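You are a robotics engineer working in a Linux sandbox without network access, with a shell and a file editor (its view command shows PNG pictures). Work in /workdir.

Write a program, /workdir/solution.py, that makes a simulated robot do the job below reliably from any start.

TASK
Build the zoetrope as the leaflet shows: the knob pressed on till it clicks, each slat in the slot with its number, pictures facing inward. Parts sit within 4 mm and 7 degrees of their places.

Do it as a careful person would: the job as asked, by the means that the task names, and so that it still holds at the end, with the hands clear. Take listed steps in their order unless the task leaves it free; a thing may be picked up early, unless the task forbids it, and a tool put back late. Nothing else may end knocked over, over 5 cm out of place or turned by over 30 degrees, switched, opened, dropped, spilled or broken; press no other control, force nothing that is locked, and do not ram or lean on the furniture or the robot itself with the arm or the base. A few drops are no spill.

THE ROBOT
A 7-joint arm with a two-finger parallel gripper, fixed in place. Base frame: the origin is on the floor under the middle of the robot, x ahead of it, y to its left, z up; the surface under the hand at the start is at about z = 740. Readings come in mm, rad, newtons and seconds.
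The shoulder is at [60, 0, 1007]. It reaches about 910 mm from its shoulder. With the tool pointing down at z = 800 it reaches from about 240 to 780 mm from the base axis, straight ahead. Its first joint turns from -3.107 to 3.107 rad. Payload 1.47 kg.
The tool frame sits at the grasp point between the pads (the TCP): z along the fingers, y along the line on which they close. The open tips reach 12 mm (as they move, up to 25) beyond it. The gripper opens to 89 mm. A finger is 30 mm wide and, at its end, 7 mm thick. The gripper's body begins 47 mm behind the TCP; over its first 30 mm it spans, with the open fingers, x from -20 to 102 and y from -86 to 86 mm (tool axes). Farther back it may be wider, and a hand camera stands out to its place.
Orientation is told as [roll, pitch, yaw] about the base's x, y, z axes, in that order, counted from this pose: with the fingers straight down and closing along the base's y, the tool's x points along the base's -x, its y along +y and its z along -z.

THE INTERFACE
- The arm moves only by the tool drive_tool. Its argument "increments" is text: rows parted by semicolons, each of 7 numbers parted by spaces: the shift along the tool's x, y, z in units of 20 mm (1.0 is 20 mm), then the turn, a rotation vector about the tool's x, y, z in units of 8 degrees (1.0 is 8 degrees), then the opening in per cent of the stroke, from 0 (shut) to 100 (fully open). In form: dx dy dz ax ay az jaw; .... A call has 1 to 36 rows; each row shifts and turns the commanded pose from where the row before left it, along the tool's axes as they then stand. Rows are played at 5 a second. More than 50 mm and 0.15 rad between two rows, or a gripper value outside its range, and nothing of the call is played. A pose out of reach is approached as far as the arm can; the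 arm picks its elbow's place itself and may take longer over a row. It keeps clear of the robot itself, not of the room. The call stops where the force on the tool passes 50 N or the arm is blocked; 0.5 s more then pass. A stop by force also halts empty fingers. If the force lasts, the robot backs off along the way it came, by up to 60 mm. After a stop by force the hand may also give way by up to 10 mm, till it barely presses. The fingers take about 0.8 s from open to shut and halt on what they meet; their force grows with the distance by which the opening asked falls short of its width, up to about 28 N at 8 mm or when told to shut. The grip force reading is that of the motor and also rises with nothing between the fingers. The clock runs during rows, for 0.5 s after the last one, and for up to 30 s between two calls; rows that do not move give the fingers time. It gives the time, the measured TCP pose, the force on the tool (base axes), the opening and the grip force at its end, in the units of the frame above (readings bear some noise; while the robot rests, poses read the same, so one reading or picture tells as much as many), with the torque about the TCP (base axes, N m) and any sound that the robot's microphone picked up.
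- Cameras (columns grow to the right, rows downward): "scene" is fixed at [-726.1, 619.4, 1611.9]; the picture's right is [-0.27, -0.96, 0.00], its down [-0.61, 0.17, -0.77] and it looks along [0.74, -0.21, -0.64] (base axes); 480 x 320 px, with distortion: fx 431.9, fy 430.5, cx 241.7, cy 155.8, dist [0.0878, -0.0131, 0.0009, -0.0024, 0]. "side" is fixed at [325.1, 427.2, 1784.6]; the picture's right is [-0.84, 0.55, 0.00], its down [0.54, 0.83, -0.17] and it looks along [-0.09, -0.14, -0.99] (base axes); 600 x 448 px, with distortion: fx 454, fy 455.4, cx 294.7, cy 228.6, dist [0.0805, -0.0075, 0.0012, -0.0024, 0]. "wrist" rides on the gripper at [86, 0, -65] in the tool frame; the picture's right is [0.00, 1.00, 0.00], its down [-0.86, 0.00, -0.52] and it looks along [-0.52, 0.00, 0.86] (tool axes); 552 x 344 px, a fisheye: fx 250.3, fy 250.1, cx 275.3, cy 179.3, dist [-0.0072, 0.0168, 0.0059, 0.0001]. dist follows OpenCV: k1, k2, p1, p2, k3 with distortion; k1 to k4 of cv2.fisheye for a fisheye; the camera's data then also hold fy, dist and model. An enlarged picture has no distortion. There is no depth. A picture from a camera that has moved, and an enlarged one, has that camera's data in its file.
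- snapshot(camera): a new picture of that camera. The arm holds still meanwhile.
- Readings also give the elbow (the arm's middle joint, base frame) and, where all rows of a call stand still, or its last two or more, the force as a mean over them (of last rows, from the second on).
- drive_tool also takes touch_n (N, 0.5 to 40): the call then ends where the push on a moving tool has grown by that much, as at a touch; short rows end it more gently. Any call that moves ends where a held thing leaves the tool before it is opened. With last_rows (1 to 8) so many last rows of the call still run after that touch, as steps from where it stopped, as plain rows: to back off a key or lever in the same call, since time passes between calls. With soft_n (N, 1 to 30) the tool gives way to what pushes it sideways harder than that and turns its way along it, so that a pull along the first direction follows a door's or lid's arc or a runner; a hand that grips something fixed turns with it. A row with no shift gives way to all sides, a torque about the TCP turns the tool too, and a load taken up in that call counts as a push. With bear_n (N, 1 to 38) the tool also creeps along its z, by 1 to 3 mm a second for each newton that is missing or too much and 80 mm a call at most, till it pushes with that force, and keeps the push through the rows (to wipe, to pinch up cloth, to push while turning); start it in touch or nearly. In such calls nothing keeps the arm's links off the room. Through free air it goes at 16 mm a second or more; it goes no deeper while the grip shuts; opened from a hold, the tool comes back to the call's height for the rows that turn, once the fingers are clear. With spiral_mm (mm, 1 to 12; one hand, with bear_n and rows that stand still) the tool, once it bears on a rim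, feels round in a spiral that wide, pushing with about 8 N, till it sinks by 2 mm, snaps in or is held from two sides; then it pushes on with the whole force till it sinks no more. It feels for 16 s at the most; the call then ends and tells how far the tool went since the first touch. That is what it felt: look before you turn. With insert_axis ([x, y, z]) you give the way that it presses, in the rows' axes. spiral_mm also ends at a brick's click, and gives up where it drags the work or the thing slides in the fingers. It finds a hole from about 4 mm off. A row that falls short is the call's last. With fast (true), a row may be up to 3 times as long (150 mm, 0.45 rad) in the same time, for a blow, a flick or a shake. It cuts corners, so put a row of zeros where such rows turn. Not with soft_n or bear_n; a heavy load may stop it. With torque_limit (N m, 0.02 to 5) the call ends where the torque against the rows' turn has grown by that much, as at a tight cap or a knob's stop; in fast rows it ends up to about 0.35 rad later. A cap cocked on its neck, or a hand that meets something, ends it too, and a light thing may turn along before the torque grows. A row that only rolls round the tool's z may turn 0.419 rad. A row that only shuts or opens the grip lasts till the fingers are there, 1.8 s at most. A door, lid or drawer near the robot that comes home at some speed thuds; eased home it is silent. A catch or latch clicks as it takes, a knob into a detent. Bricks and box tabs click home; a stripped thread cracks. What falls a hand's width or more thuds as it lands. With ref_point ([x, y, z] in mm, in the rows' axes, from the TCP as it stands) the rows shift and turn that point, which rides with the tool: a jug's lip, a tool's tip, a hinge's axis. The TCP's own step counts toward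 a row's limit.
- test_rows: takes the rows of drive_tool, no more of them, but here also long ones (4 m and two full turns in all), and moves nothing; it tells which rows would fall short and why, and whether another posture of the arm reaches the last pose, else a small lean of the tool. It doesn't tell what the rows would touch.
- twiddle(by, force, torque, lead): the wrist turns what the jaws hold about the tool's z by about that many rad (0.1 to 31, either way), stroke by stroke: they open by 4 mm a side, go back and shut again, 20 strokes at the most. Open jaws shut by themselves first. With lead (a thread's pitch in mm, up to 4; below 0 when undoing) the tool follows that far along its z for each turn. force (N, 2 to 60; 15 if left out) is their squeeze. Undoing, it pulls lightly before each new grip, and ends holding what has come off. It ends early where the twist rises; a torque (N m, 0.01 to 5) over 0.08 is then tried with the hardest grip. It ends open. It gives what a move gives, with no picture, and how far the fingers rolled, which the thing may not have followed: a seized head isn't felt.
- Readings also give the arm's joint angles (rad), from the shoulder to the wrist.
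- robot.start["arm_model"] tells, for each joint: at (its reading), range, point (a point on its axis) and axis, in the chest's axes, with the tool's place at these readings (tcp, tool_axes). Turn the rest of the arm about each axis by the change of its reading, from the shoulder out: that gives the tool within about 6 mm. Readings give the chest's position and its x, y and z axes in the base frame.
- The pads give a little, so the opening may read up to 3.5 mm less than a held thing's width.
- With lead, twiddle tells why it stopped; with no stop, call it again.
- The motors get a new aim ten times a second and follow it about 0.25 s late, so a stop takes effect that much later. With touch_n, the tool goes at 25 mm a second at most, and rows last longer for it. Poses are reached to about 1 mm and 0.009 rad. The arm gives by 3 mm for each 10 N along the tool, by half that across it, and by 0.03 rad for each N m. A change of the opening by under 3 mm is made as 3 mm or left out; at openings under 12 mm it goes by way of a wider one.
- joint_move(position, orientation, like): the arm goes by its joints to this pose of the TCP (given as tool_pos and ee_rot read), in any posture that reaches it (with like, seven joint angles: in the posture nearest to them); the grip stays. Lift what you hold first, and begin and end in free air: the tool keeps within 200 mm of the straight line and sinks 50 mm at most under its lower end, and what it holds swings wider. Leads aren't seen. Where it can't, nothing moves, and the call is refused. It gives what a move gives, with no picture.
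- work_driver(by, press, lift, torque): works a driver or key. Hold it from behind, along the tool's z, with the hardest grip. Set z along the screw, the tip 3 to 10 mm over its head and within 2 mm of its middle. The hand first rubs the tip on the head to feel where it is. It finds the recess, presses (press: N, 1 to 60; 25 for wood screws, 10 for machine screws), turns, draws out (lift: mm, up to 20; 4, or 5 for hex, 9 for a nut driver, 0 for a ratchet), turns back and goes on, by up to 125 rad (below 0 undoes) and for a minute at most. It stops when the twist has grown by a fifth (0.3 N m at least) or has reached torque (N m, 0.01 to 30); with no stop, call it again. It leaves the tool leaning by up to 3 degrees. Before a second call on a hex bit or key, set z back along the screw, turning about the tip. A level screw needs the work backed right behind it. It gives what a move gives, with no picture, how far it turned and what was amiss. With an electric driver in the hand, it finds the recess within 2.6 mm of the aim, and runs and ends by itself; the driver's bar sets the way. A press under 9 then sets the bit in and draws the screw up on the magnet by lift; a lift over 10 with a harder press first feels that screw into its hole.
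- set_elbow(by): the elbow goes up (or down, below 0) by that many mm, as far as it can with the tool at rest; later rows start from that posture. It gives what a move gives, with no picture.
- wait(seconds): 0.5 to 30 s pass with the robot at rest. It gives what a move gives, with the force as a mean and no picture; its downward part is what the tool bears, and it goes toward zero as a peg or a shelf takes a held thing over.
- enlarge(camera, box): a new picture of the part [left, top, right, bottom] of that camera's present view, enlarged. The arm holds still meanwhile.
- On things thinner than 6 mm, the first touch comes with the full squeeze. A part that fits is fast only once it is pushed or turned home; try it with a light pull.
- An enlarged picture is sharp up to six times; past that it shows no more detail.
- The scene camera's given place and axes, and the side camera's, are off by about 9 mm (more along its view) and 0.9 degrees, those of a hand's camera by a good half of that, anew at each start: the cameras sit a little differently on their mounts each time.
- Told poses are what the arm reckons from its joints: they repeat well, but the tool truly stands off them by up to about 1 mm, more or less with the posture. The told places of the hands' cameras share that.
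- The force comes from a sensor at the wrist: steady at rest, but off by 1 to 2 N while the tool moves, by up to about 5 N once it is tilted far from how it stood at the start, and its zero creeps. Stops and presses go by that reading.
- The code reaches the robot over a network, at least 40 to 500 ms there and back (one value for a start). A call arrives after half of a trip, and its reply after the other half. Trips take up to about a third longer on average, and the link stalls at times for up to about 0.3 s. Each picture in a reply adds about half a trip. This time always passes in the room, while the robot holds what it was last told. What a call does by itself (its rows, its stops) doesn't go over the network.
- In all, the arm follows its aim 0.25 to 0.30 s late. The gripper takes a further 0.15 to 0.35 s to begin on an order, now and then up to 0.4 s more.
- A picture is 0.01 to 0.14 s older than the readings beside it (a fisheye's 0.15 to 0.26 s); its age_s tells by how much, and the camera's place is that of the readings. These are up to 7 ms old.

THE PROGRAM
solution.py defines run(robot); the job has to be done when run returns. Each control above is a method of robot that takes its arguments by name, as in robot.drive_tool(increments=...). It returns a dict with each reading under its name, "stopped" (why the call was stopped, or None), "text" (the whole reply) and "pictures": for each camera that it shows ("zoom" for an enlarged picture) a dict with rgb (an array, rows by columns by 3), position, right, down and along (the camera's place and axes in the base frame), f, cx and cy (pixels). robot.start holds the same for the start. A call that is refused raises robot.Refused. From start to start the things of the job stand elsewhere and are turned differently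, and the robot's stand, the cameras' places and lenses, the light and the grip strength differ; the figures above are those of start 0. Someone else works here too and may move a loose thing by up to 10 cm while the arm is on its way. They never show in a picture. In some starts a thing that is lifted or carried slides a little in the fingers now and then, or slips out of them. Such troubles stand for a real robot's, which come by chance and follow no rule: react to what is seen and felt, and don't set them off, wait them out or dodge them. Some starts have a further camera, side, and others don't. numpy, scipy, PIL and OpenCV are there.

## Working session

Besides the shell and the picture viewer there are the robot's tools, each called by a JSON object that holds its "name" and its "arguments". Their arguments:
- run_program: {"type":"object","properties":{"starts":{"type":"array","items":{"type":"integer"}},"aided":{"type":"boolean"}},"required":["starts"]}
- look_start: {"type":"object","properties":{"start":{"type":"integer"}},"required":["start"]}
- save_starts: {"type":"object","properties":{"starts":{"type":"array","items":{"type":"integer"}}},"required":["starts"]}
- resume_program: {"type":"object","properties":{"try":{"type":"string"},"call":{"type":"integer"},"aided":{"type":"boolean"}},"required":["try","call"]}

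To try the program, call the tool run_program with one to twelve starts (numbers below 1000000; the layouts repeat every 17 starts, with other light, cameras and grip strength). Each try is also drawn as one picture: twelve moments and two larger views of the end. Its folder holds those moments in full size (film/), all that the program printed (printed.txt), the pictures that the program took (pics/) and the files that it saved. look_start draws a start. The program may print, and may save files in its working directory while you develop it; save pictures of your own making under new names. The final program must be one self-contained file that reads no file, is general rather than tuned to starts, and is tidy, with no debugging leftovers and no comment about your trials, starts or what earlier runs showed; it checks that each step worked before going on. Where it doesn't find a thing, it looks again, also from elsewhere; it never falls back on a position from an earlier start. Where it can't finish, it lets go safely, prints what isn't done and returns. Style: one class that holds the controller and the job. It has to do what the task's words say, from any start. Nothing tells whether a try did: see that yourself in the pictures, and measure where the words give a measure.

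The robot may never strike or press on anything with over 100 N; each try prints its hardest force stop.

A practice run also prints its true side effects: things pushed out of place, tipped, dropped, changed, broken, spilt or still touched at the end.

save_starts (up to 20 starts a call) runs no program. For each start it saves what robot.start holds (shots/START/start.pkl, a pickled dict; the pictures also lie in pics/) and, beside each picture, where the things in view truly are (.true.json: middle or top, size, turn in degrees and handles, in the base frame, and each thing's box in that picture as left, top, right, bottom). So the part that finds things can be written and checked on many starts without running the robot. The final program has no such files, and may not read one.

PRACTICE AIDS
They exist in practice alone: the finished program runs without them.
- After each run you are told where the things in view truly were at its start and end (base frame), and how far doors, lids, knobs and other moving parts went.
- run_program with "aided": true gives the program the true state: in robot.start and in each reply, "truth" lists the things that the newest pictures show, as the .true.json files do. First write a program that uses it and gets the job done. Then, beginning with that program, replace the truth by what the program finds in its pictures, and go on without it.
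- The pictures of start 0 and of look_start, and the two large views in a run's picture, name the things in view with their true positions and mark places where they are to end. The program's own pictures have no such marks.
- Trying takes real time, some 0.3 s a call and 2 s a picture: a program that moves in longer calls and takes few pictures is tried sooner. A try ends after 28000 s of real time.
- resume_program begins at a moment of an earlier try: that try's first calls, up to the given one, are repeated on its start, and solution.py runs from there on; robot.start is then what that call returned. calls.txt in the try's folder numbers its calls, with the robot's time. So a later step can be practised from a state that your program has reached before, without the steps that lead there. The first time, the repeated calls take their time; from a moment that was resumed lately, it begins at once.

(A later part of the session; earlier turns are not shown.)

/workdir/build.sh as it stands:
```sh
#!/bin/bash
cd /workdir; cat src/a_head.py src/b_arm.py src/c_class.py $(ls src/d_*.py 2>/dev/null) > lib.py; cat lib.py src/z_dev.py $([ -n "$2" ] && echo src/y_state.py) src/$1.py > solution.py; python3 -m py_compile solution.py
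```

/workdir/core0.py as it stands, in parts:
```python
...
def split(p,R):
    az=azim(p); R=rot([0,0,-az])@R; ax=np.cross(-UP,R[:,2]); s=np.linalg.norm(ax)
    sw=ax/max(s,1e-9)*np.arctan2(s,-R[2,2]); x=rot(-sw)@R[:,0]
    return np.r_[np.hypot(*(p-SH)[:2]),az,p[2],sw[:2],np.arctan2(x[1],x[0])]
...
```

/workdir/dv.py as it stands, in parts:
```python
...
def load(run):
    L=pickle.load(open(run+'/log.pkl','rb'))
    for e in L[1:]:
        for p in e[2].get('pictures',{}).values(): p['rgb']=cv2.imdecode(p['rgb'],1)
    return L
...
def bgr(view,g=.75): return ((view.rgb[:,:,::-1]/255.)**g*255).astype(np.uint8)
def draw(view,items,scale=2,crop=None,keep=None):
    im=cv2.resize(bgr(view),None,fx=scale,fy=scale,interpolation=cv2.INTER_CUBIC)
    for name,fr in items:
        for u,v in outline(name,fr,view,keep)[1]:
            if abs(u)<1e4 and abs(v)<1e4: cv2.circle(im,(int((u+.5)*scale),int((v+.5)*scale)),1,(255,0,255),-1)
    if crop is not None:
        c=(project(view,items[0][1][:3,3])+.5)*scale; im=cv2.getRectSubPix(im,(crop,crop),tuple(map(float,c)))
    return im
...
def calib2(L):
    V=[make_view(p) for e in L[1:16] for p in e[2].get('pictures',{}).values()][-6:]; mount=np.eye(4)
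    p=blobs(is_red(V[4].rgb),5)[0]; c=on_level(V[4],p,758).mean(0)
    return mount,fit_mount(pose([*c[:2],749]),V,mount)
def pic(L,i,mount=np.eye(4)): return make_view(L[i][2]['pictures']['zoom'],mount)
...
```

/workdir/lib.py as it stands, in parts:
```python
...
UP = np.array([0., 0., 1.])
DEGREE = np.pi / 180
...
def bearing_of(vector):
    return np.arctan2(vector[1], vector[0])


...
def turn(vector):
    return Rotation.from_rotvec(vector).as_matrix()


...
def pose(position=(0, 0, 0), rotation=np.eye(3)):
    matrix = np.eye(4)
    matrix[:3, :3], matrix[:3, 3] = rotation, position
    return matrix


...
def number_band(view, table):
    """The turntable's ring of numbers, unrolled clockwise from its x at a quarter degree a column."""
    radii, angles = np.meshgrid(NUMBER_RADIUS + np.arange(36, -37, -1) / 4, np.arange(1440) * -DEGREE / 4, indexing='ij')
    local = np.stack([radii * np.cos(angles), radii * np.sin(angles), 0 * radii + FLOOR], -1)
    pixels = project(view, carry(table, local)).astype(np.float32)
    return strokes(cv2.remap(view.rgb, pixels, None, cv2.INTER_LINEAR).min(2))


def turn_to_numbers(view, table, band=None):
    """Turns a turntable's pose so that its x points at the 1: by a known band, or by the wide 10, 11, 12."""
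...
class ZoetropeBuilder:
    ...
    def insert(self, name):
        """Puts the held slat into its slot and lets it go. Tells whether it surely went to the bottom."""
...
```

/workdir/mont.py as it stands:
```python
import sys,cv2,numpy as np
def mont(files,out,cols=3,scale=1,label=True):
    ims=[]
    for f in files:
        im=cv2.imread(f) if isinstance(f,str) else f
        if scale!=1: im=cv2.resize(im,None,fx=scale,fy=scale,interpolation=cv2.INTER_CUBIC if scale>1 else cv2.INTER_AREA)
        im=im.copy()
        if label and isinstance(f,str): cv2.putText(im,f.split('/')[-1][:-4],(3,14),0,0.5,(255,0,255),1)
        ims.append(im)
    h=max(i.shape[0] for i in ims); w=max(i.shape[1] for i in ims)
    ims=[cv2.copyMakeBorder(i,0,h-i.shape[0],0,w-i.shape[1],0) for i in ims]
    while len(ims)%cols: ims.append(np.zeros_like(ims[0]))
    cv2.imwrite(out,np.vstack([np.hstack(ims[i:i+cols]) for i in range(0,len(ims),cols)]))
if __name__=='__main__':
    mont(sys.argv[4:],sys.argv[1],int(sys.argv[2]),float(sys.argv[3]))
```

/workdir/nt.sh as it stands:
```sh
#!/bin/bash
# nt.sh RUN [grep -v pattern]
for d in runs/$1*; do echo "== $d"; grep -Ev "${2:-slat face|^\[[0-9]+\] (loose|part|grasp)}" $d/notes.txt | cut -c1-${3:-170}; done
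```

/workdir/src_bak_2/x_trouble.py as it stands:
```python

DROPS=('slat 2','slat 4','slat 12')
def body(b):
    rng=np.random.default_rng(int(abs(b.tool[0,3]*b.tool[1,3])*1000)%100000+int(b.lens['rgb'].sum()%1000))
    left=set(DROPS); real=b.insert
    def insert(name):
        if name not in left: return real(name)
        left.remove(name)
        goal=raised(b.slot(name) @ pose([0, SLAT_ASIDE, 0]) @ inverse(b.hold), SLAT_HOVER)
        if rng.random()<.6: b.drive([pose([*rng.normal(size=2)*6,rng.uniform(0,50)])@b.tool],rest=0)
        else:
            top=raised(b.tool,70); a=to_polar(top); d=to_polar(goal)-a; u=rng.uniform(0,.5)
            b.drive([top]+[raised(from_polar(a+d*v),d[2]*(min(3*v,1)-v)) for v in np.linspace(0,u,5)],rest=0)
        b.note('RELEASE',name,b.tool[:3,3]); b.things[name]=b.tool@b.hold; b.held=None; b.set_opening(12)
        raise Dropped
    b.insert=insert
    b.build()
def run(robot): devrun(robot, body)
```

```bash
cd /workdir; cat src/x_trouble.py src/z_dev.py; for s in 21 33 23; do ./nt.sh 019_start$s 'slat face' 200 | tail -42; done
```

```text
def body(b):
    rng=np.random.default_rng(int(abs(b.tool[0,3]*b.tool[1,3])*1000)%100000+int(b.lens['rgb'].sum()%1000))
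    left=set(rng.choice(STACK,NROUND,replace=False,p=np.array([1,1,1.5,2,2,2])/9.5))|set(rng.choice(SLATS,NSLAT,replace=False))
    left={str(n) for n in left}; b.note('PLAN',sorted(left)); real=b.robot; st={}
    class Faulty:
        start=real.start; Refused=real.Refused
        def __getattr__(s,n): return getattr(real,n)
        def drive_tool(s,increments,**k):
            if b.held in left:
                rows=increments.split(';'); now=b.reading['t']
                if b.held not in st: st[b.held]=now+rng.uniform(.3,4.6)
                n=max(int((st[b.held]-now-.3)/.2)-2,0)
                if n<len(rows):
                    jaw=(width_of(b.held,b.hold)+7)/STROKE*100; left.remove(b.held)
                    rows=(rows+['0 0 0 0 0 0 0']*5)[:n+5]
                    rows[n:]=[r.rsplit(' ',1)[0]+' %.1f'%jaw for r in rows[n:]]
                    r=dict(real.drive_tool(increments=';'.join(rows))); r['text']+='\nleft the tool'; b.note('RELEASE',b.held); return r
            return real.drive_tool(increments=increments,**k)
    b.robot=Faulty(); b.work()
NROUND,NSLAT=2,4
def run(robot): devrun(robot, body)


import pickle as _pk, traceback as _tb, time as _time
np.set_printoptions(precision=2, suppress=True, linewidth=200)
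class Logged:
    def __init__(s, robot):
        s.r = robot; s.start = robot.start; s.Refused = robot.Refused; s.log = [('start', {}, dict(robot.start), '')]; s.tag = ''
    def __getattr__(s, name):
        def call(**k):
            r = getattr(s.r, name)(**k); d = dict(r)
            d['pictures'] = {c: dict(p, rgb=cv2.imencode('.png', p['rgb'], [cv2.IMWRITE_PNG_COMPRESSION, 1])[1]) for c, p in r.get('pictures', {}).items()}
            s.log.append((name, k, d, s.tag)); return r
        return call
    def save(s): _pk.dump(s.log, open('log.pkl', 'wb'))
def _fmt(w):
    if isinstance(w, (float, np.floating)): return '%.2f' % w
    return str(w)
def devrun(robot, body, resume=False):
    L = Logged(robot); notes = []
    if resume:
        b = ZoetropeBuilder.__new__(ZoetropeBuilder); b.__dict__.update(_pk.loads(_z.decompress(_b64.b64decode(STATE)))); b.robot = L; b.reading = robot.start
    else: b = ZoetropeBuilder(L)
    def note(*w):
        notes.append('[%d] ' % (len(L.log) - 1) + ' '.join(_fmt(x) for x in w)); L.notes = notes
    b.note = note; t0 = _time.time()
    try: body(b); res = 'FINISHED'
    except Unfinished as e: res = 'UNFINISHED ' + str(e)
    except Exception: res = 'CRASH ' + _tb.format_exc()[-700:]
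    for i, e in enumerate(L.log):
        if e[2].get('stopped') and 'as much as was asked' not in e[2]['stopped']: notes.append('[%d] STOP %s' % (i, e[2]['stopped']))
        for l in e[2].get('text', '').split('\n'):
            if 'sound' in l or 'heard' in l or 'reach' in l: notes.append('[%d] TEXT %s' % (i, l))
    notes.sort(key=lambda n: int(n[1:n.index(']')]))
    open('notes.txt', 'w').write('\n'.join(notes + [res]) + '\n'); L.save(); print(res, 'real %.0f s' % (_time.time() - t0))
[107] part sleeve 0.91 [143.36 398.69 757.06] 0.28 44
[109] loose knob 1 [291.72 605.64 767.32] 0.00 0.98 0.98
[109] grasp knob 0.13 lean 0.00 [648.45 782.77] [  0.     0.   -49.06]
[111] loose knob 2 [291.77 605.53 767.31] 0.00 0.95 0.93
[111] grasp knob 0.13 lean 0.00 [648.37 782.76] [ -0.     0.   -49.05]
[114] shut knob 25.50 27.70 [-0.2, 0.0, 0.5]
[115] set down knob 0 0.00 [124.36 522.   783.71]
[121] turntable [105.67 664.68 771.82] -44.99 0.92
[121] grasp turntable 0.49 lean 0.00 [666.24 784.48] [  0.01   0.01 -11.06]
[123] loose turntable 1 [105.5  664.62 771.51] 0.17 0.78 0.78
[123] grasp turntable 0.42 lean 0.00 [666.2  784.17] [ -0.04  -0.17 -11.08]
[126] shut turntable 28.80 27.90 [-0.8, 0.3, 0.0]
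[128] RELEASE turntable
[128] DROPPED turntable [276.3 487.6 949.6]
[131] seated turntable 0.02 [0.02 0.97 1.48] 0.09
[141] turntable [215.79 587.51 771.82] -126.78 0.71
[143] turntable [215.85 587.24 771.82] -128.14 0.73
[143] grasp turntable 0.39 lean 0.00 [607.57 784.48] [  -0.02    0.01 -113.28]
[145] loose turntable 1 [216.18 586.77 771.76] 0.06 0.43 0.43
[145] grasp turntable 0.39 lean 0.00 [607.19 784.42] [  -0.06    0.   -113.44]
[147] touch 5.48
[150] turntable [215.81 588.1  771.82] -127.00 0.73
[150] grasp turntable 0.38 lean 0.00 [608.38 784.49] [  -0.03    0.02 -112.16]
[152] loose turntable 1 [216.22 587.32 772.25] 0.09 0.43 0.43
[152] grasp turntable 0.39 lean 0.00 [607.76 784.91] [   0.08    0.04 -112.76]
[154] touch 4.99
[157] turntable [215.69 588.51 771.82] -127.55 0.71
[157] grasp turntable 0.39 lean 0.00 [608.76 784.49] [  -0.03    0.03 -112.73]
[159] loose turntable 1 [216.09 587.89 772.15] 0.04 0.41 0.41
[169] turntable [215.66 588.33 771.82] -126.64 0.70
[171] turntable [215.66 588.38 771.82] -127.06 0.72
[171] grasp turntable 0.39 lean 0.00 [608.62 784.49] [  -0.02    0.02 -112.24]
[173] loose turntable 1 [216.35 587.91 772.12] 0.15 0.43 0.43
[173] grasp turntable 0.39 lean 0.00 [608.31 784.79] [  -0.03   -0.14 -112.11]
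[175] touch 4.91
[178] turntable [215.4  588.68 771.82] -126.61 0.71
[178] grasp turntable 0.38 lean 0.00 [608.85 784.49] [  -0.03    0.02 -111.82]
[180] loose turntable 1 [216.15 587.99 772.02] 0.04 0.43 0.43
[180] grasp turntable 0.39 lean 0.00 [608.37 784.68] [   0.01   -0.04 -112.68]
[182] touch 5.02
[183] STOPPED the turntable could not be taken
FINISHED
[101] grasp knob 0.36 lean 0.00 [564.98 782.47] [ -0.     0.   -95.84]
[103] loose knob 2 [198.21 547.95 767.02] 0.00 0.94 0.91
[103] grasp knob 0.26 lean 0.00 [565.11 782.47] [  0.    -0.   -95.84]
[106] shut knob 25.50 27.90 [-0.2, 0.0, 0.6]
[107] set down knob 0 0.00 [111.52 470.36 783.01]
[113] posture [ 1.42 -0.2   0.04  2.05  0.01  1.29 -0.01]
[115] turntable [106.95 664.49 771.52] -44.97 0.90
[115] grasp turntable 0.41 lean 0.00 [666.15 784.18] [-0.   -0.02 19.07]
[117] loose turntable 1 [106.71 664.05 771.09] 0.17 0.77 0.77
[117] grasp turntable 0.38 lean 0.00 [665.71 783.75] [-0.03 -0.17 19.03]
[120] shut turntable 28.80 27.90 [-0.1, 0.0, 0.2]
[122] RELEASE turntable
[122] DROPPED turntable [247.5 532.4 918.9]
[122] TEXT heard: thud
[125] seated turntable -0.00 [ 0.01 -0.01  0.17] 0.10
[135] turntable [207.26 582.97 771.52] -96.13 0.74
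[137] turntable [207.47 582.61 771.52] -93.82 0.75
[137] grasp turntable 0.27 lean 0.00 [600.98 784.19] [-0.01  0.01 10.39]
[139] loose turntable 1 [207.39 581.48 771.73] 0.23 0.44 0.44
[139] grasp turntable 0.23 lean 0.00 [599.84 784.39] [0.07 0.22 9.58]
[141] touch 6.11
[144] turntable [207.53 584.05 771.52] -93.33 0.74
[144] grasp turntable 0.27 lean 0.00 [602.39 784.19] [-0.01  0.01 40.85]
[146] loose turntable 1 [206.83 581.32 771.5 ] 0.05 0.40 0.40
[156] turntable [207.43 583.4  771.52] -93.32 0.74
[158] turntable [207.27 583.75 771.52] -93.76 0.75
[158] grasp turntable 0.47 lean 0.00 [602.05 784.18] [ -0.01   0.02 130.4 ]
[160] loose turntable 1 [207.19 583.14 771.83] 0.09 0.43 0.43
[160] grasp turntable 0.47 lean 0.00 [601.44 784.49] [ -0.08  -0.04 128.93]
[162] touch 5.81
[165] turntable [207.47 584.69 771.52] -94.41 0.76
[165] grasp turntable 0.47 lean 0.00 [603.01 784.19] [ -0.02   0.03 129.75]
[167] loose turntable 1 [207.91 584.23 771.86] 0.10 0.43 0.43
[167] grasp turntable 0.46 lean 0.00 [602.69 784.52] [ -0.1   -0.01 128.82]
[169] touch 5.48
[172] turntable [207.55 585.68 771.52] -95.16 0.76
[172] grasp turntable 0.46 lean 0.00 [603.98 784.19] [ -0.01   0.03 128.98]
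[174] loose turntable 1 [207.95 585.36 771.9 ] 0.05 0.44 0.44
[174] grasp turntable 0.46 lean 0.00 [603.78 784.57] [ -0.05  -0.01 128.6 ]
[176] touch 5.53
[177] STOPPED the turntable could not be taken
FINISHED
[108] spindle 0.81 [ 0.09  0.11 -0.  ]
[108] hold weight 0.91 0.91 [ 0.14  0.63 -0.27] [-0.01  0.03 -0.  ]
[111] down weight 0.00 0.50 [-0.4, -0.5, 0.7]
[114] seated weight 0.87 [0.08 0.4  1.36] 0.18
[116] loose sleeve 1 [301.31 595.88 756.13] 0.00 0.98 0.98
[116] grasp sleeve 1.19 lean 0.00 [642.89 776.13] [  -0.      0.   -107.95]
[118] loose sleeve 2 [301.22 596.01 756.16] 0.00 0.95 0.94
[118] grasp sleeve 1.18 lean 0.00 [642.97 776.43] [   0.     -0.   -107.97]
[121] shut sleeve 18.10 27.90 [-0.5, -0.3, 0.2]
[123] RELEASE sleeve
[123] DROPPED sleeve [396.6 508.9 912.3]
[126] seated sleeve 0.07 [0.95 1.05 2.07] 0.02
[134] part sleeve 0.92 [321.54 581.84 757.37] 0.41 43
[136] loose sleeve 1 [321.72 581.98 756.13] 0.00 0.98 0.98
[136] grasp sleeve 1.60 lean 0.00 [638.12 776.13] [  -0.      0.   -105.79]
[141] shut sleeve 18.10 28.20 [-0.1, -0.1, 0.5]
[144] spindle 0.77 [ 0.   0.4 -0. ]
[144] hold sleeve 0.88 0.88 [-0.36  1.06 -0.36] [ 0.    0.02 -0.  ]
[146] down sleeve -6.50 18.30 [-0.2, -0.3, 0.5]
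[149] seated sleeve 0.76 [-0.06  0.1   1.28] 0.09
[151] loose knob 1 [393.29 648.33 766.62] 0.00 0.98 0.98
[151] grasp knob 0.52 lean 8.00 [729.49 782.65] [ -6.37  -4.84 -52.74]
[153] loose knob 2 [393.22 648.3  766.62] 0.00 0.96 0.94
[153] grasp knob 0.36 lean 8.00 [729.43 782.65] [ -6.37  -4.84 -52.74]
[156] shut knob 26.00 28.20 [0.0, -0.2, 0.7]
[157] RELEASE knob
[157] DROPPED knob [393.5 648.9 815. ]
[160] seated knob 0.27 [-0.91 -1.08 -2.62] 0.03
[184] part knob 0.56 [577.93  86.07 759.02] 11.10 32
[185] posture [ 0.25 -0.2   0.01  2.05 -0.    1.29  0.01]
[187] loose knob 1 [569.98  92.71 768.84] 32.24 0 0.18
[195] part knob 0.54 [ 65.53 550.34 768.25] 10.76 44
[197] loose knob 1 [ 66.26 545.54 753.29] 87.89 0 0.34
[205] part knob 0.54 [ 63.72 551.34 759.42] 10.54 41
[207] loose knob 1 [ 66.63 545.89 753.37] 87.91 0 0.28
[215] part knob 0.56 [ 66.99 553.12 766.54] 5.01 44
[217] loose knob 1 [ 66.37 546.11 753.24] 86.46 0 0.31
[225] part knob 0.55 [ 64.06 551.49 759.65] 25.53 42
[227] loose knob 1 [ 66.42 546.   753.3 ] 87.80 0 0.36
[235] part knob 0.55 [ 66.44 552.94 766.71] 4.46 45
[235] STOPPED the knob could not be taken
FINISHED
```

```bash
cd /workdir; for s in 43 24; do ./nt.sh 019_start$s 'slat face' 200 | tail -24; done; ./nt.sh 019_start39 'slat face|loose|part|grasp|hold |table |\] slat |shut slat|shows|touch|posture' 200 | tail -70; cat dv.py
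```

```text
[148] hold weight 0.90 0.90 [-0.25  1.23 -0.03] [-0.01  0.01  0.  ]
[151] down weight 0.00 0.50 [-0.4, -0.8, -0.7]
[154] seated weight 0.82 [-0.49 -0.02 -0.8 ] 0.39
[156] loose sleeve 1 [340.96 385.79 755.17] 0.00 0.98 0.98
[156] grasp sleeve 1.04 lean 0.00 [477.26 775.17] [  0.    -0.   -53.94]
[158] loose sleeve 2 [340.78 385.56 755.2 ] 0.00 0.93 0.91
[158] grasp sleeve 1.04 lean 0.00 [476.97 775.47] [  0.     0.   -53.94]
[161] shut sleeve 17.60 27.40 [-0.3, -0.3, 0.5]
[164] spindle 0.73 [-0.12 -0.11  0.  ]
[164] hold sleeve 0.87 0.87 [-0.22  1.48 -0.37] [ 0.01  0.02 -0.  ]
[167] down sleeve 0.00 0.50 [-0.4, -0.4, 0.2]
[170] seated sleeve 0.67 [-0.06  0.11 -0.31] 0.02
[172] loose knob 1 [366.47 328.97 756.54] 4.19 0.96 0.96
[172] grasp knob 0.21 lean 0.00 [449.48 776.38] [  2.85   3.06 -42.97]
[174] loose knob 2 [365.81 328.33 765.69] 0.00 0.90 0.84
[174] grasp knob 0.14 lean 0.00 [448.69 781.14] [  0.     0.   -37.03]
[177] shut knob 25.60 27.30 [-0.1, -0.5, 0.6]
[179] RELEASE knob
[179] DROPPED knob [487.9 417.  945. ]
[182] seated knob 0.28 [ 0.86  1.15 -1.05] 0.08
[190] part knob 0.89 [434.46 438.96 810.73] 179.32 38
[192] loose knob 1 [433.3  439.89 811.18] 179.13 0.86 0.86
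[192] STOPPED no way to take the knob
FINISHED
[121] seated turntable 0.75 [-0.43  0.31 -0.52] 0.22
[123] loose weight 1 [ 95.09 396.03 754.09] 0.00 0.98 0.98
[123] grasp weight 1.40 lean 0.00 [397.58 774.79] [ 0.   -0.   15.06]
[125] loose weight 2 [ 95.12 395.98 754.08] 0.00 0.95 0.92
[125] grasp weight 1.38 lean 0.00 [397.53 774.79] [-0.   -0.   15.07]
[128] shut weight 43.20 27.60 [0.1, 0.1, 0.4]
[130] RELEASE weight
[130] DROPPED weight [383.4 381.1 936.3]
[133] posture [ 0.83 -0.2   0.02  2.05  0.    1.29  0.  ]
[136] seated weight 0.11 [-0.96 -1.   -1.4 ] 0.01
[144] part weight 0.62 [540.65 350.78 770.27] 56.88 34
[146] loose weight 1 [537.66 357.06 767.52] 76.07 0 0.20
[154] part weight 0.37 [810.52 157.4  761.13] 61.27 28
[156] loose weight 1 [808.48 163.83 761.99] 89.39 0.20 0.20
[164] part weight 0.39 [822.2  156.14 770.96] 87.85 27
[165] posture [ 1.46 -0.2   0.08  2.05  0.02  1.29 -0.02]
[167] loose weight 1 [820.63 159.01 766.93] 89.63 0.30 0.30
[175] part weight 0.53 [540.73 351.09 770.3 ] 58.40 37
[177] loose weight 1 [538.08 357.57 767.62] 77.40 0 0.19
[185] part weight 0.39 [822.6  156.32 771.35] 89.61 30
[187] loose weight 1 [820.03 158.52 762.31] 89.85 0.34 0.34
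[195] part weight 0.39 [822.35 156.24 771.16] 90.16 28
[195] STOPPED the weight could not be taken
FINISHED
[214] in slat 1 -2.79 -2.39
[231] in slat 2 -2.55 -1.35
[247] in slat 3 0.64 -1.96
[250] turn 85.00 95
[254] turned [1.9, -1.2, 0.5] None
[265] RELEASE slat 4
[265] DROPPED slat 4 [558.6 391.5 930.2]
[265] TEXT heard: thud
[267] stands slat 4 0.14 0.33 [ 3.91 -4.14 -0.72] [ 5.68 -0.34 -0.08]
[275] fallen slat 4 0.80 [0.7, 0.71, 0.7] [592.96 320.01 777.54] 76.79 [-0.91  0.36]
[283] fallen slat 4 1.25 [0.7, 0.7, 0.7] [592.87 319.89 777.29] 76.63 [-0.91  0.35]
[283] drag slat 4 56.00 16.00 75.00
[295] fallen slat 4 1.68 [0.75, 0.75, 0.76] [601.4  323.37 774.92] 76.72 [-0.85  0.48]
[303] fallen slat 4 1.77 [0.7, 0.71, 0.7] [601.5  323.36 776.54] 77.49 [-0.85  0.48]
[303] rescue slat 4 7 False [58.26  5.02  8.41] [30.   -0.41 89.22] [358.92 410.92 755.62]
[304] TEXT out of reach, approached as far as the arm can: row 11 (row 11: the arm is stretched; short by 3.0 mm and 0.087 rad)
[305] TEXT out of reach, approached as far as the arm can: row 1 (row 1: the arm is stretched; short by 3.0 mm and 0.035 rad)
[306] refused [ 0.07  1.34  0.33  0.31  0.52  1.81 -0.68] it found no way there; nothing moved
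[306] TEXT out of reach, approached as far as the arm can: row 2 (row 2: the arm is stretched; short by 24.0 mm and 0.0 rad)
[308] TEXT out of reach, approached as far as the arm can: row 11 (row 11: the arm is stretched; short by 21.0 mm and 0.07 rad)
[309] POSTPONED the arm cannot get to a pose that it needs
[309] TEXT out of reach, approached as far as the arm can: row 1 (row 1: the arm is stretched; short by 22.0 mm and 0.07 rad)
[322] in slat 5 0.45 -2.35
[332] RELEASE slat 6
[332] DROPPED slat 6 [458.1 480.4 986.9]
[332] TEXT heard: thud
[342] fallen slat 6 2.68 [0.34, 0.55, 0.55] [543.56 512.33 764.25] 91.08 [0.01 1.  ]
[350] fallen slat 6 4.00 [0.6, 0.61, 0.6] [543.27 511.97 763.21] 89.85 [-0.01  1.  ]
[350] POSTPONED slat 6 lies where the fingers cannot take it
[350] turn -150.00 160
[354] turned [2.4, 0.0, 0.6] None
[372] in slat 12 -1.79 -2.59
[388] in slat 11 -0.40 -2.79
[391] turn -60.00 70
[395] turned [0.0, -0.8, -0.4] None
[406] RELEASE slat 10
[406] DROPPED slat 10 [451.1 330.3 891.6]
[408] stands slat 10 0.02 0.16 [ 3.95 -1.14 -1.99] [ 1.04 -0.03 -0.07]
[416] fallen slat 10 3.16 [0.63, 0.63, 0.63] [513.79 318.65 751.63] 90.00 [-0. -1.]
[424] fallen slat 10 3.62 [0.76, 0.77, 0.76] [513.97 318.84 751.63] 90.00 [ 0. -1.]
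[424] rescue slat 10 62 False [ 11.33  16.48 145.51] [-20.     0.31 -90.9 ] [295.43 453.56 752.56]
[446] fallen slat 10 3.14 [0.75, 0.75, 0.75] [293.71 453.95 751.63] 90.00 [-0. -1.]
[454] fallen slat 10 3.37 [0.77, 0.78, 0.77] [293.56 454.02 751.63] 90.00 [-0. -1.]
[454] rescue slat 10 66 True [-30.     0.1   89.81] [  0.34 -60.24   0.3 ] [405.37 342.02 790.07]
[463] holder 0.67 [-0.35  2.   -0.  ]
[468] stood [ 0.  -1.5  0. ] 1.00
[472] stands slat 10 0.94 0.92 [-0.66  4.83  1.04] [-6.12  0.03 -0.05]
[487] in slat 10 1.33 -1.47
[503] in slat 9 -2.79 -2.19
[506] turn -60.00 70
[510] turned [-0.3, -0.4, 0.2] None
[527] in slat 8 -2.70 -0.70
[530] turn -30.00 40
[534] turned [0.2, -0.2, -0.6] None
[545] RELEASE slat 7
[545] DROPPED slat 7 [634.5 380.5 899.3]
[547] stands slat 7 0.19 -0.02 [ 1.51 -5.1  -1.57] [ 6.41  0.03 -0.02]
[555] fallen slat 7 2.59 [0.74, 0.72, 0.73] [604.95 371.24 754.99] 89.52 [0.19 0.98]
[563] fallen slat 7 3.31 [0.73, 0.73, 0.73] [604.98 371.26 755.66] 89.64 [0.21 0.98]
[563] POSTPONED slat 7 lies where the fingers cannot take it
[567] stands slat 12 0.44 -0.12 [-6.09 -4.84  1.22] [6.31 0.36 0.41]
[583] fallen slat 12 0.10 [0.38, 0.37, 0.37, 0.07, 0.17, 0.01] [586.2  322.36 760.27] 74.45 [-0.04  0.96]
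[591] fallen slat 12 1.93 [0.53, 0.53, 0.52] [586.6  322.27 761.25] 75.45 [-0.07  0.97]
[592] TEXT out of reach, approached as far as the arm can: row 7 (row 7: joint 1 at its end (1 is at the shoulder); short by 33.0 mm and 0.122 rad)
[593] TEXT out of reach, approached as far as the arm can: row 1 (row 1: joint 1 at its end (1 is at the shoulder); short by 30.0 mm and 0.105 rad)
[594] TEXT out of reach, approached as far as the arm can: row 1 (row 1: joint 1 at its end (1 is at the shoulder); short by 20.0 mm and 0.0 rad)
[598] stands slat 10 0.43 0.11 [-2.65 -1.77  0.6 ] [ 4.6  -0.39  1.04]
[606] fallen slat 10 0.09 [0.03, 0.03, 0.02] [327.68 773.1  760.22] 85.80 [ 1.   -0.04]
[622] STOPPED slat 10 is not in sight
FINISHED
import pickle,glob,json,time,re,sys
from lib import *
from mont import mont
np.set_printoptions(precision=2,suppress=True,linewidth=200)
WORDS='one two three four five six seven eight nine ten eleven twelve'.split()
NM={'collar':'thrust collar','bearing':'ball bearing','weight':'hub weight','sleeve':'spacer sleeve','turntable':'slotted turntable'}
def truth(s):
    T={}
    for f in glob.glob(f'shots/{s%17}/pics/*.true.json'):
        for t in json.load(open(f))['things']: T[t['name']]=t
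    return T
def load(run):
    L=pickle.load(open(run+'/log.pkl','rb'))
    for e in L[1:]:
        for p in e[2].get('pictures',{}).values(): p['rgb']=cv2.imdecode(p['rgb'],1)
    return L
def views(L,pat,mount=np.eye(4)): return [make_view(p,mount) for e in L[1:] if re.fullmatch(pat,e[3]) for p in e[2].get('pictures',{}).values()]
def calib(L):
    V=views(L,'cal')[-6:]; mount=np.eye(4)
    p=blobs(is_red(V[4].rgb),5)[0]; c=on_level(V[4],p,758).mean(0)
    return mount,fit_mount(pose([*c[:2],749]),V,mount)
def bgr(view,g=.75): return ((view.rgb[:,:,::-1]/255.)**g*255).astype(np.uint8)
def draw(view,items,scale=2,crop=None,keep=None):
    im=cv2.resize(bgr(view),None,fx=scale,fy=scale,interpolation=cv2.INTER_CUBIC)
    for name,fr in items:
        for u,v in outline(name,fr,view,keep)[1]:
            if abs(u)<1e4 and abs(v)<1e4: cv2.circle(im,(int((u+.5)*scale),int((v+.5)*scale)),1,(255,0,255),-1)
    if crop is not None:
        c=(project(view,items[0][1][:3,3])+.5)*scale; im=cv2.getRectSubPix(im,(crop,crop),tuple(map(float,c)))
    return im
def startof(run): return int(re.search(r'start(\d+)',run).group(1))
def calib2(L):
    V=[make_view(p) for e in L[1:16] for p in e[2].get('pictures',{}).values()][-6:]; mount=np.eye(4)
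    p=blobs(is_red(V[4].rgb),5)[0]; c=on_level(V[4],p,758).mean(0)
    return mount,fit_mount(pose([*c[:2],749]),V,mount)
def pic(L,i,mount=np.eye(4)): return make_view(L[i][2]['pictures']['zoom'],mount)
def toolat(L,i):
    while 'tool_pos' not in L[i][2]: i-=1
    return reading_pose(L[i][2])
```

```bash
cd /workdir; cat mont.py; mkdir -p v; cat > pp.py <<'E'
import sys
from dv import *
# pp.py RUN:call ... -> v/m.png
ims=[];cache={}
for a in sys.argv[1:]:
    r,cs=a.split(':'); L=cache.setdefault(r,None) or load('runs/'+r); cache[r]=L
    for c in cs.split(','):
        c=int(c)
        while not L[c][2].get('pictures'): c-=1
        im=bgr(pic(L,c)); im=cv2.resize(im,None,fx=480/max(im.shape),fy=480/max(im.shape),interpolation=cv2.INTER_AREA)
        o=np.zeros((480,480,3),np.uint8); o[:im.shape[0],:im.shape[1]]=im
        cv2.putText(o,f'{r[-7:]}:{c}',(5,18),0,.55,(0,255,255),2); ims.append(o)
while len(ims)%3: ims.append(np.zeros_like(ims[0]))
cv2.imwrite('v/m.png',np.vstack([np.hstack(ims[i:i+3]) for i in range(0,len(ims),3)]))
E
python3 pp.py 019_start21:143,145 019_start23:160,178,180 019_start43:192 019_start24:136,140,142
```

```text
import sys,cv2,numpy as np
def mont(files,out,cols=3,scale=1,label=True):
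    ims=[]
    for f in files:
        im=cv2.imread(f) if isinstance(f,str) else f
        if scale!=1: im=cv2.resize(im,None,fx=scale,fy=scale,interpolation=cv2.INTER_CUBIC if scale>1 else cv2.INTER_AREA)
        im=im.copy()
        if label and isinstance(f,str): cv2.putText(im,f.split('/')[-1][:-4],(3,14),0,0.5,(255,0,255),1)
        ims.append(im)
    h=max(i.shape[0] for i in ims); w=max(i.shape[1] for i in ims)
    ims=[cv2.copyMakeBorder(i,0,h-i.shape[0],0,w-i.shape[1],0) for i in ims]
    while len(ims)%cols: ims.append(np.zeros_like(ims[0]))
    cv2.imwrite(out,np.vstack([np.hstack(ims[i:i+cols]) for i in range(0,len(ims),cols)]))
if __name__=='__main__':
    mont(sys.argv[4:],sys.argv[1],int(sys.argv[2]),float(sys.argv[3]))
```

View /workdir/v/m.png

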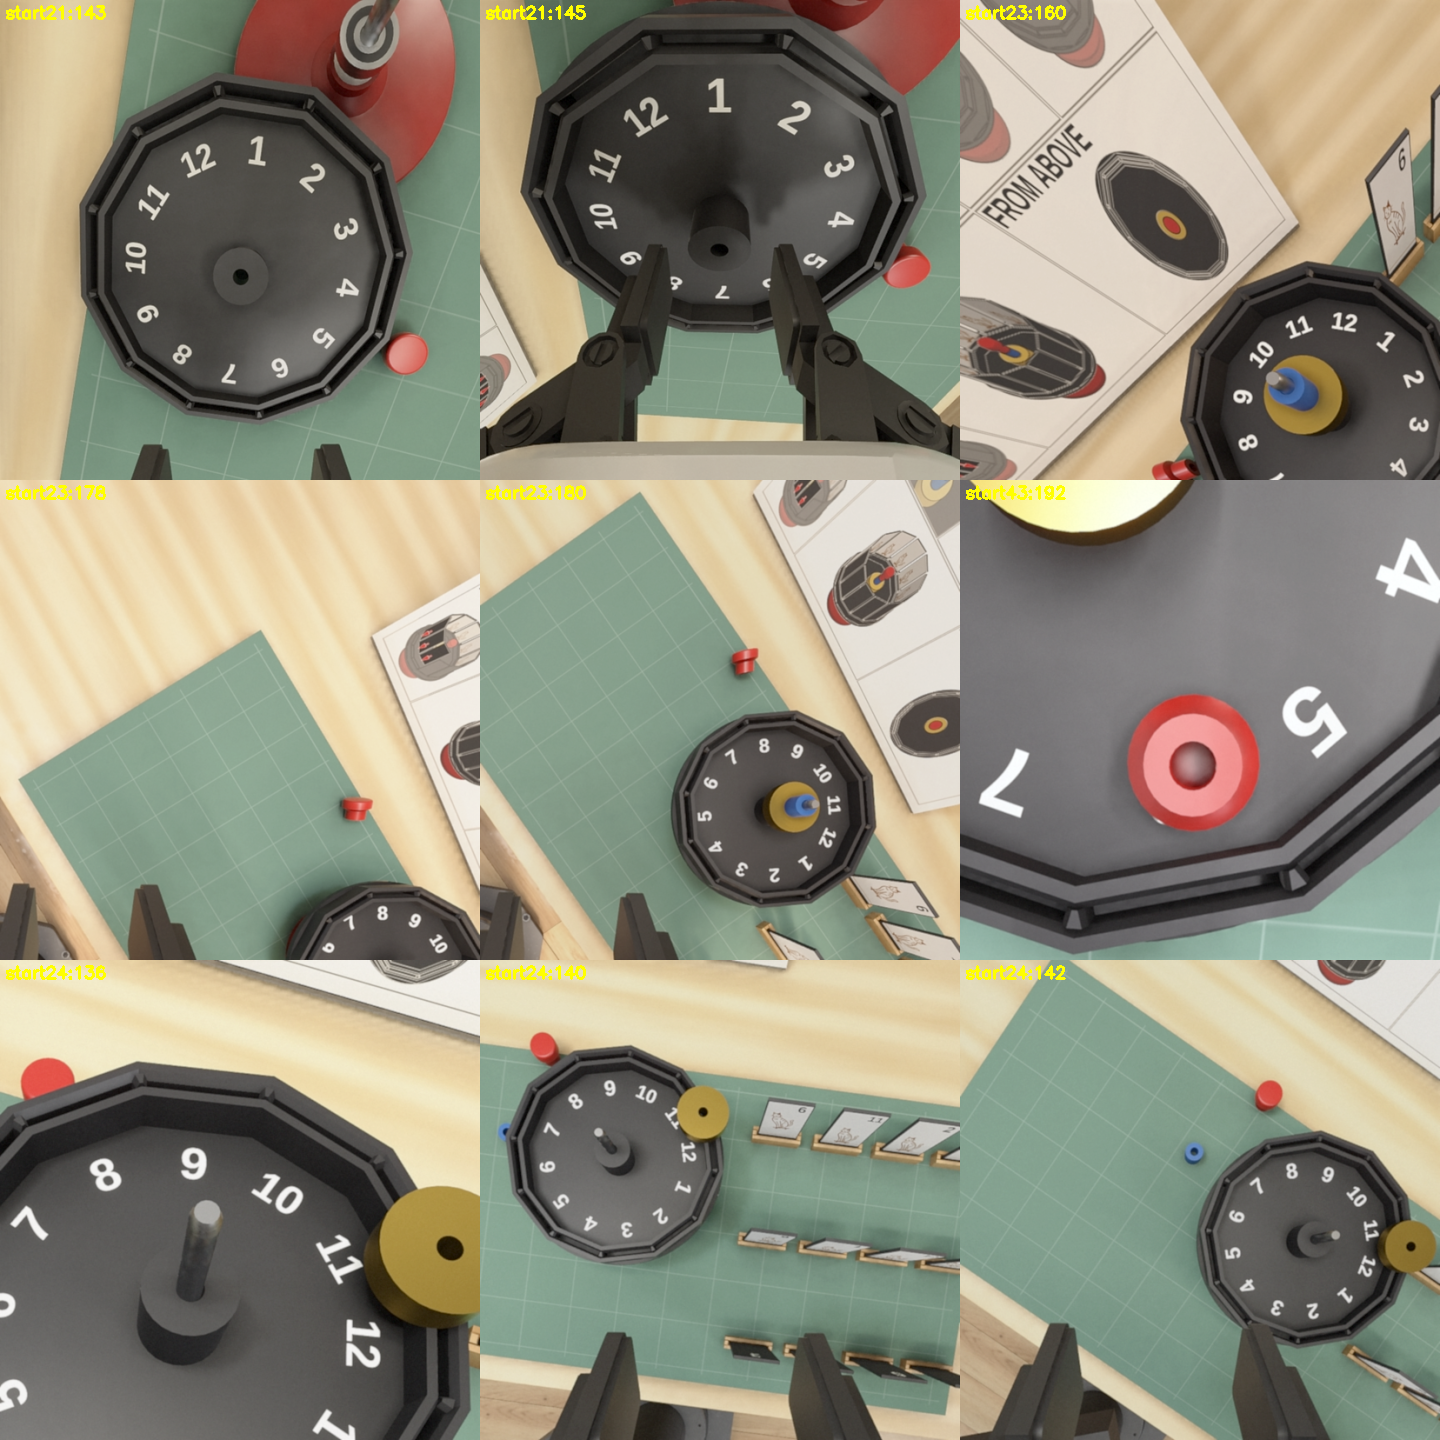

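```bash
cd /workdir; python3 pp.py 019_start39:279,283,338,346,555,563,565,567,598; grep -n "shows" runs/019_start*/notes.txt | awk '{print $NF}' | sort -n | head -20 | tr '\n' ' '; grep -E "^\[56[45]\]" runs/019_start39/notes.txt
```

```text
0.25 0.26 0.31 0.34 0.37 0.39 0.42 0.43 0.43 0.43 0.44 0.45 0.45 0.46 0.47 0.47 0.48 0.48 0.48 0.48 [565] table 0.71 [-0.82  0.12  0.  ] -3.81
[565] shows slat 1 0.44
[565] shows slat 2 0.42
[565] shows slat 3 0.82
[565] shows slat 5 0.80
[565] shows slat 12 0.26
[565] shows slat 11 0.37
[565] shows slat 10 0.31
[565] shows slat 9 0.25
[565] shows slat 8 0.45
```

View /workdir/v/m.png

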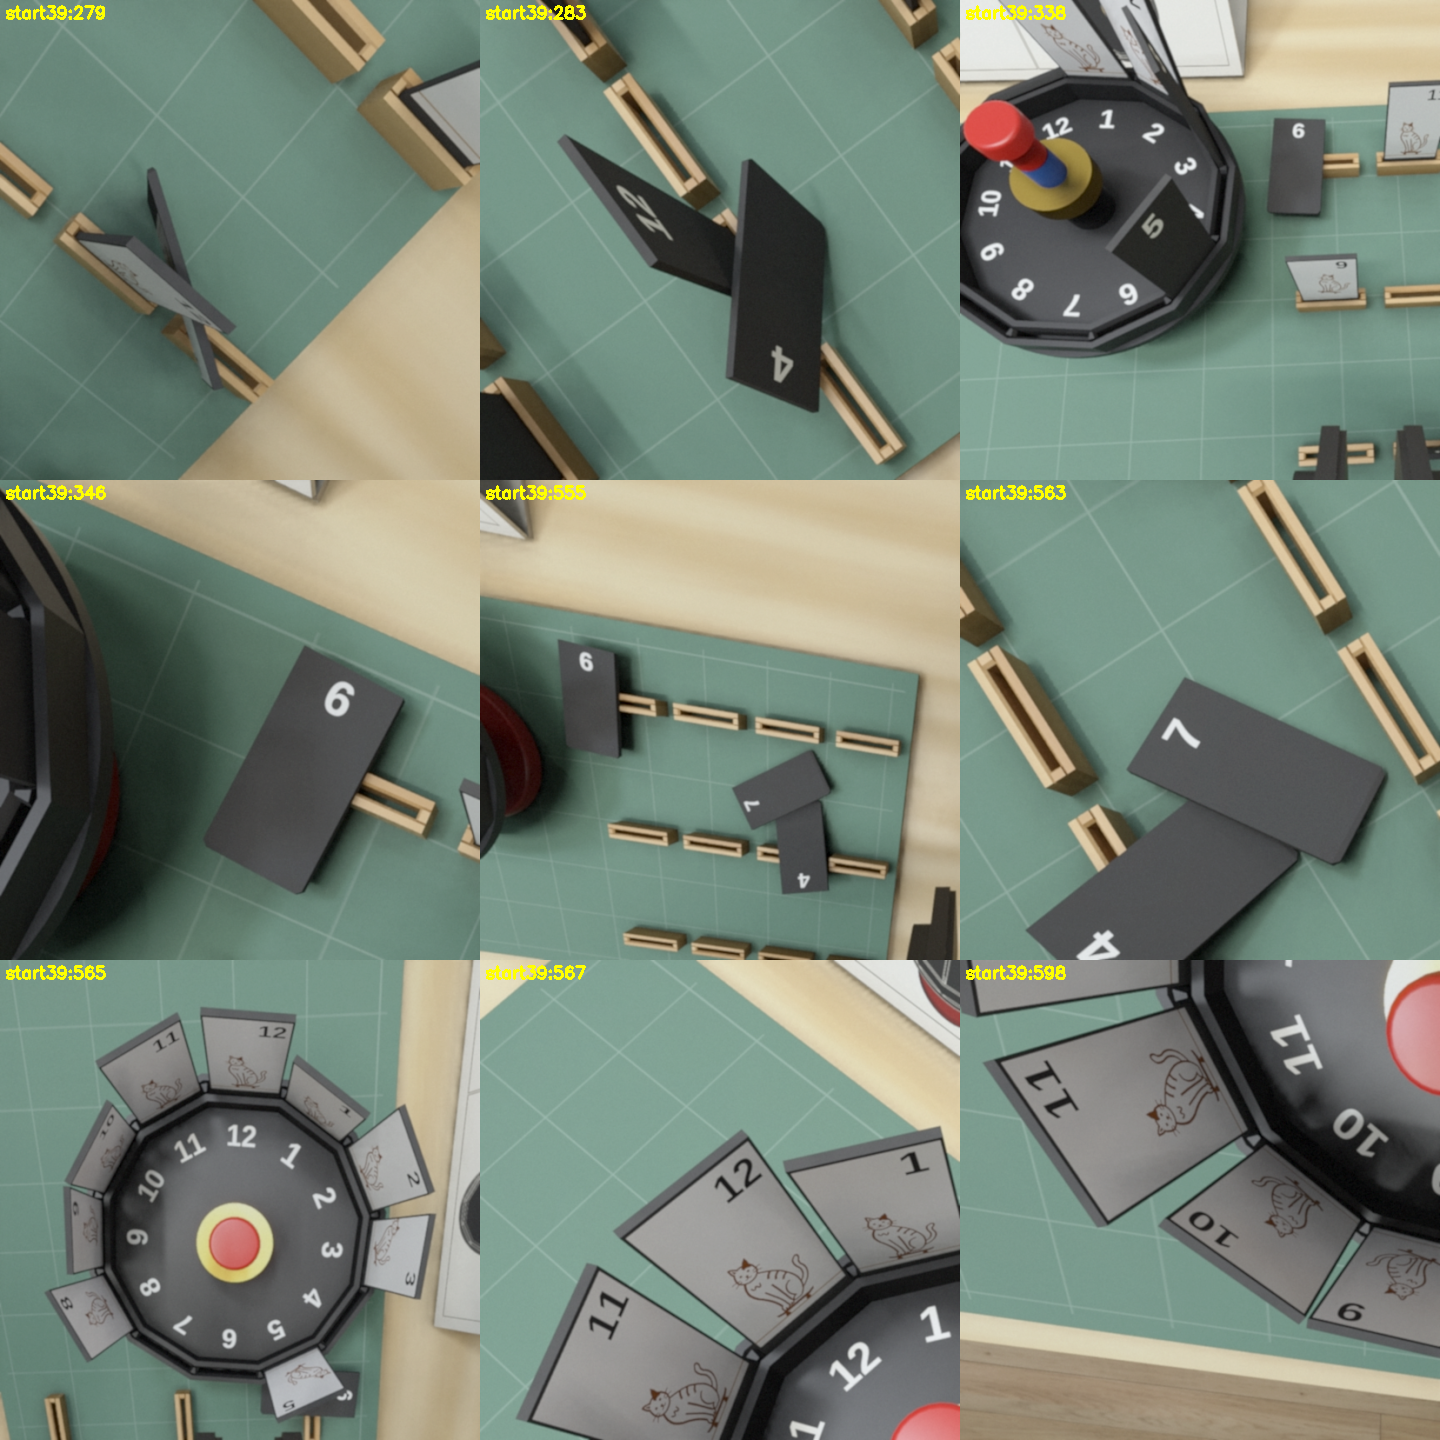

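```bash
cd /workdir; grep -E "table|turntable \[" runs/019_start39/notes.txt | tail -12; grep -h "\] table" runs/019_start*/notes.txt runs/016*/notes.txt | awk '{a=$NF<0?-$NF:$NF; if (a>1.5) n++; t++} END {print n,t}'; cat > /tmp/t1.py <<'E'
import sys; sys.path.insert(0,'/workdir')
from dv import *
L=load('runs/019_start39'); mount,base=calib2(L)
N=open('runs/019_start39/notes.txt').read()
ms=re.findall(r'\[(\d+)\] turntable \[(.*?)\] (\S+)',N); c,p,y=ms[-1]; print(ms)
T=pose(np.array(p.split(),float),turn((float(y)+90)*DEGREE*UP)); band=number_band(pic(L,int(c),mount),T)
v=pic(L,565,mount); t0=pose([*base[:2,3],base[2,3]+33.7+19+22])
t=turn_to_numbers(v,t0,band); print(bearing_of(t[:3,0])/DEGREE, t[:3,3])
cv2.imwrite('v/a.png',np.vstack([cv2.resize(draw(v,[('turntable',t)],2),(1440,1440))[300:1200],cv2.cvtColor(np.uint8(255*np.vstack([band,number_band(v,t)])),cv2.COLOR_GRAY2BGR)]))
E
./build.sh x_full; python3 /tmp/t1.py
```

```text
[334] table 0.93 [-0.33  0.49 -0.  ] -0.12
[358] table 0.94 [ 0.02 -0.66  0.  ] -0.02
[368] table 0.91 [-0.43 -0.51  0.  ] -0.01
[384] table 0.89 [ 0.56  1.16 -0.  ] -0.52
[399] table 0.93 [-0.13 -0.44  0.  ] -0.57
[438] table 0.93 [-0.23  0.18  0.  ] -0.10
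[483] table 0.87 [0.32 0.21 0.  ] 0.14
[499] table 0.86 [-0.09  0.02  0.  ] 0.09
[514] table 0.90 [ 0.41 -0.8  -0.  ] 0.40
[523] table 0.88 [ 0.09 -0.35 -0.  ] 0.09
[538] table 0.92 [-1.19  0.45 -0.  ] -0.07
[565] table 0.71 [-0.82  0.12  0.  ] -3.81
1 265
[('25', '242.79 712.85 772.13', '-232.39'), ('113', '242.41 712.96 772.13', '-232.36')]
-111.25 [416.48 558.71 824.83]
```

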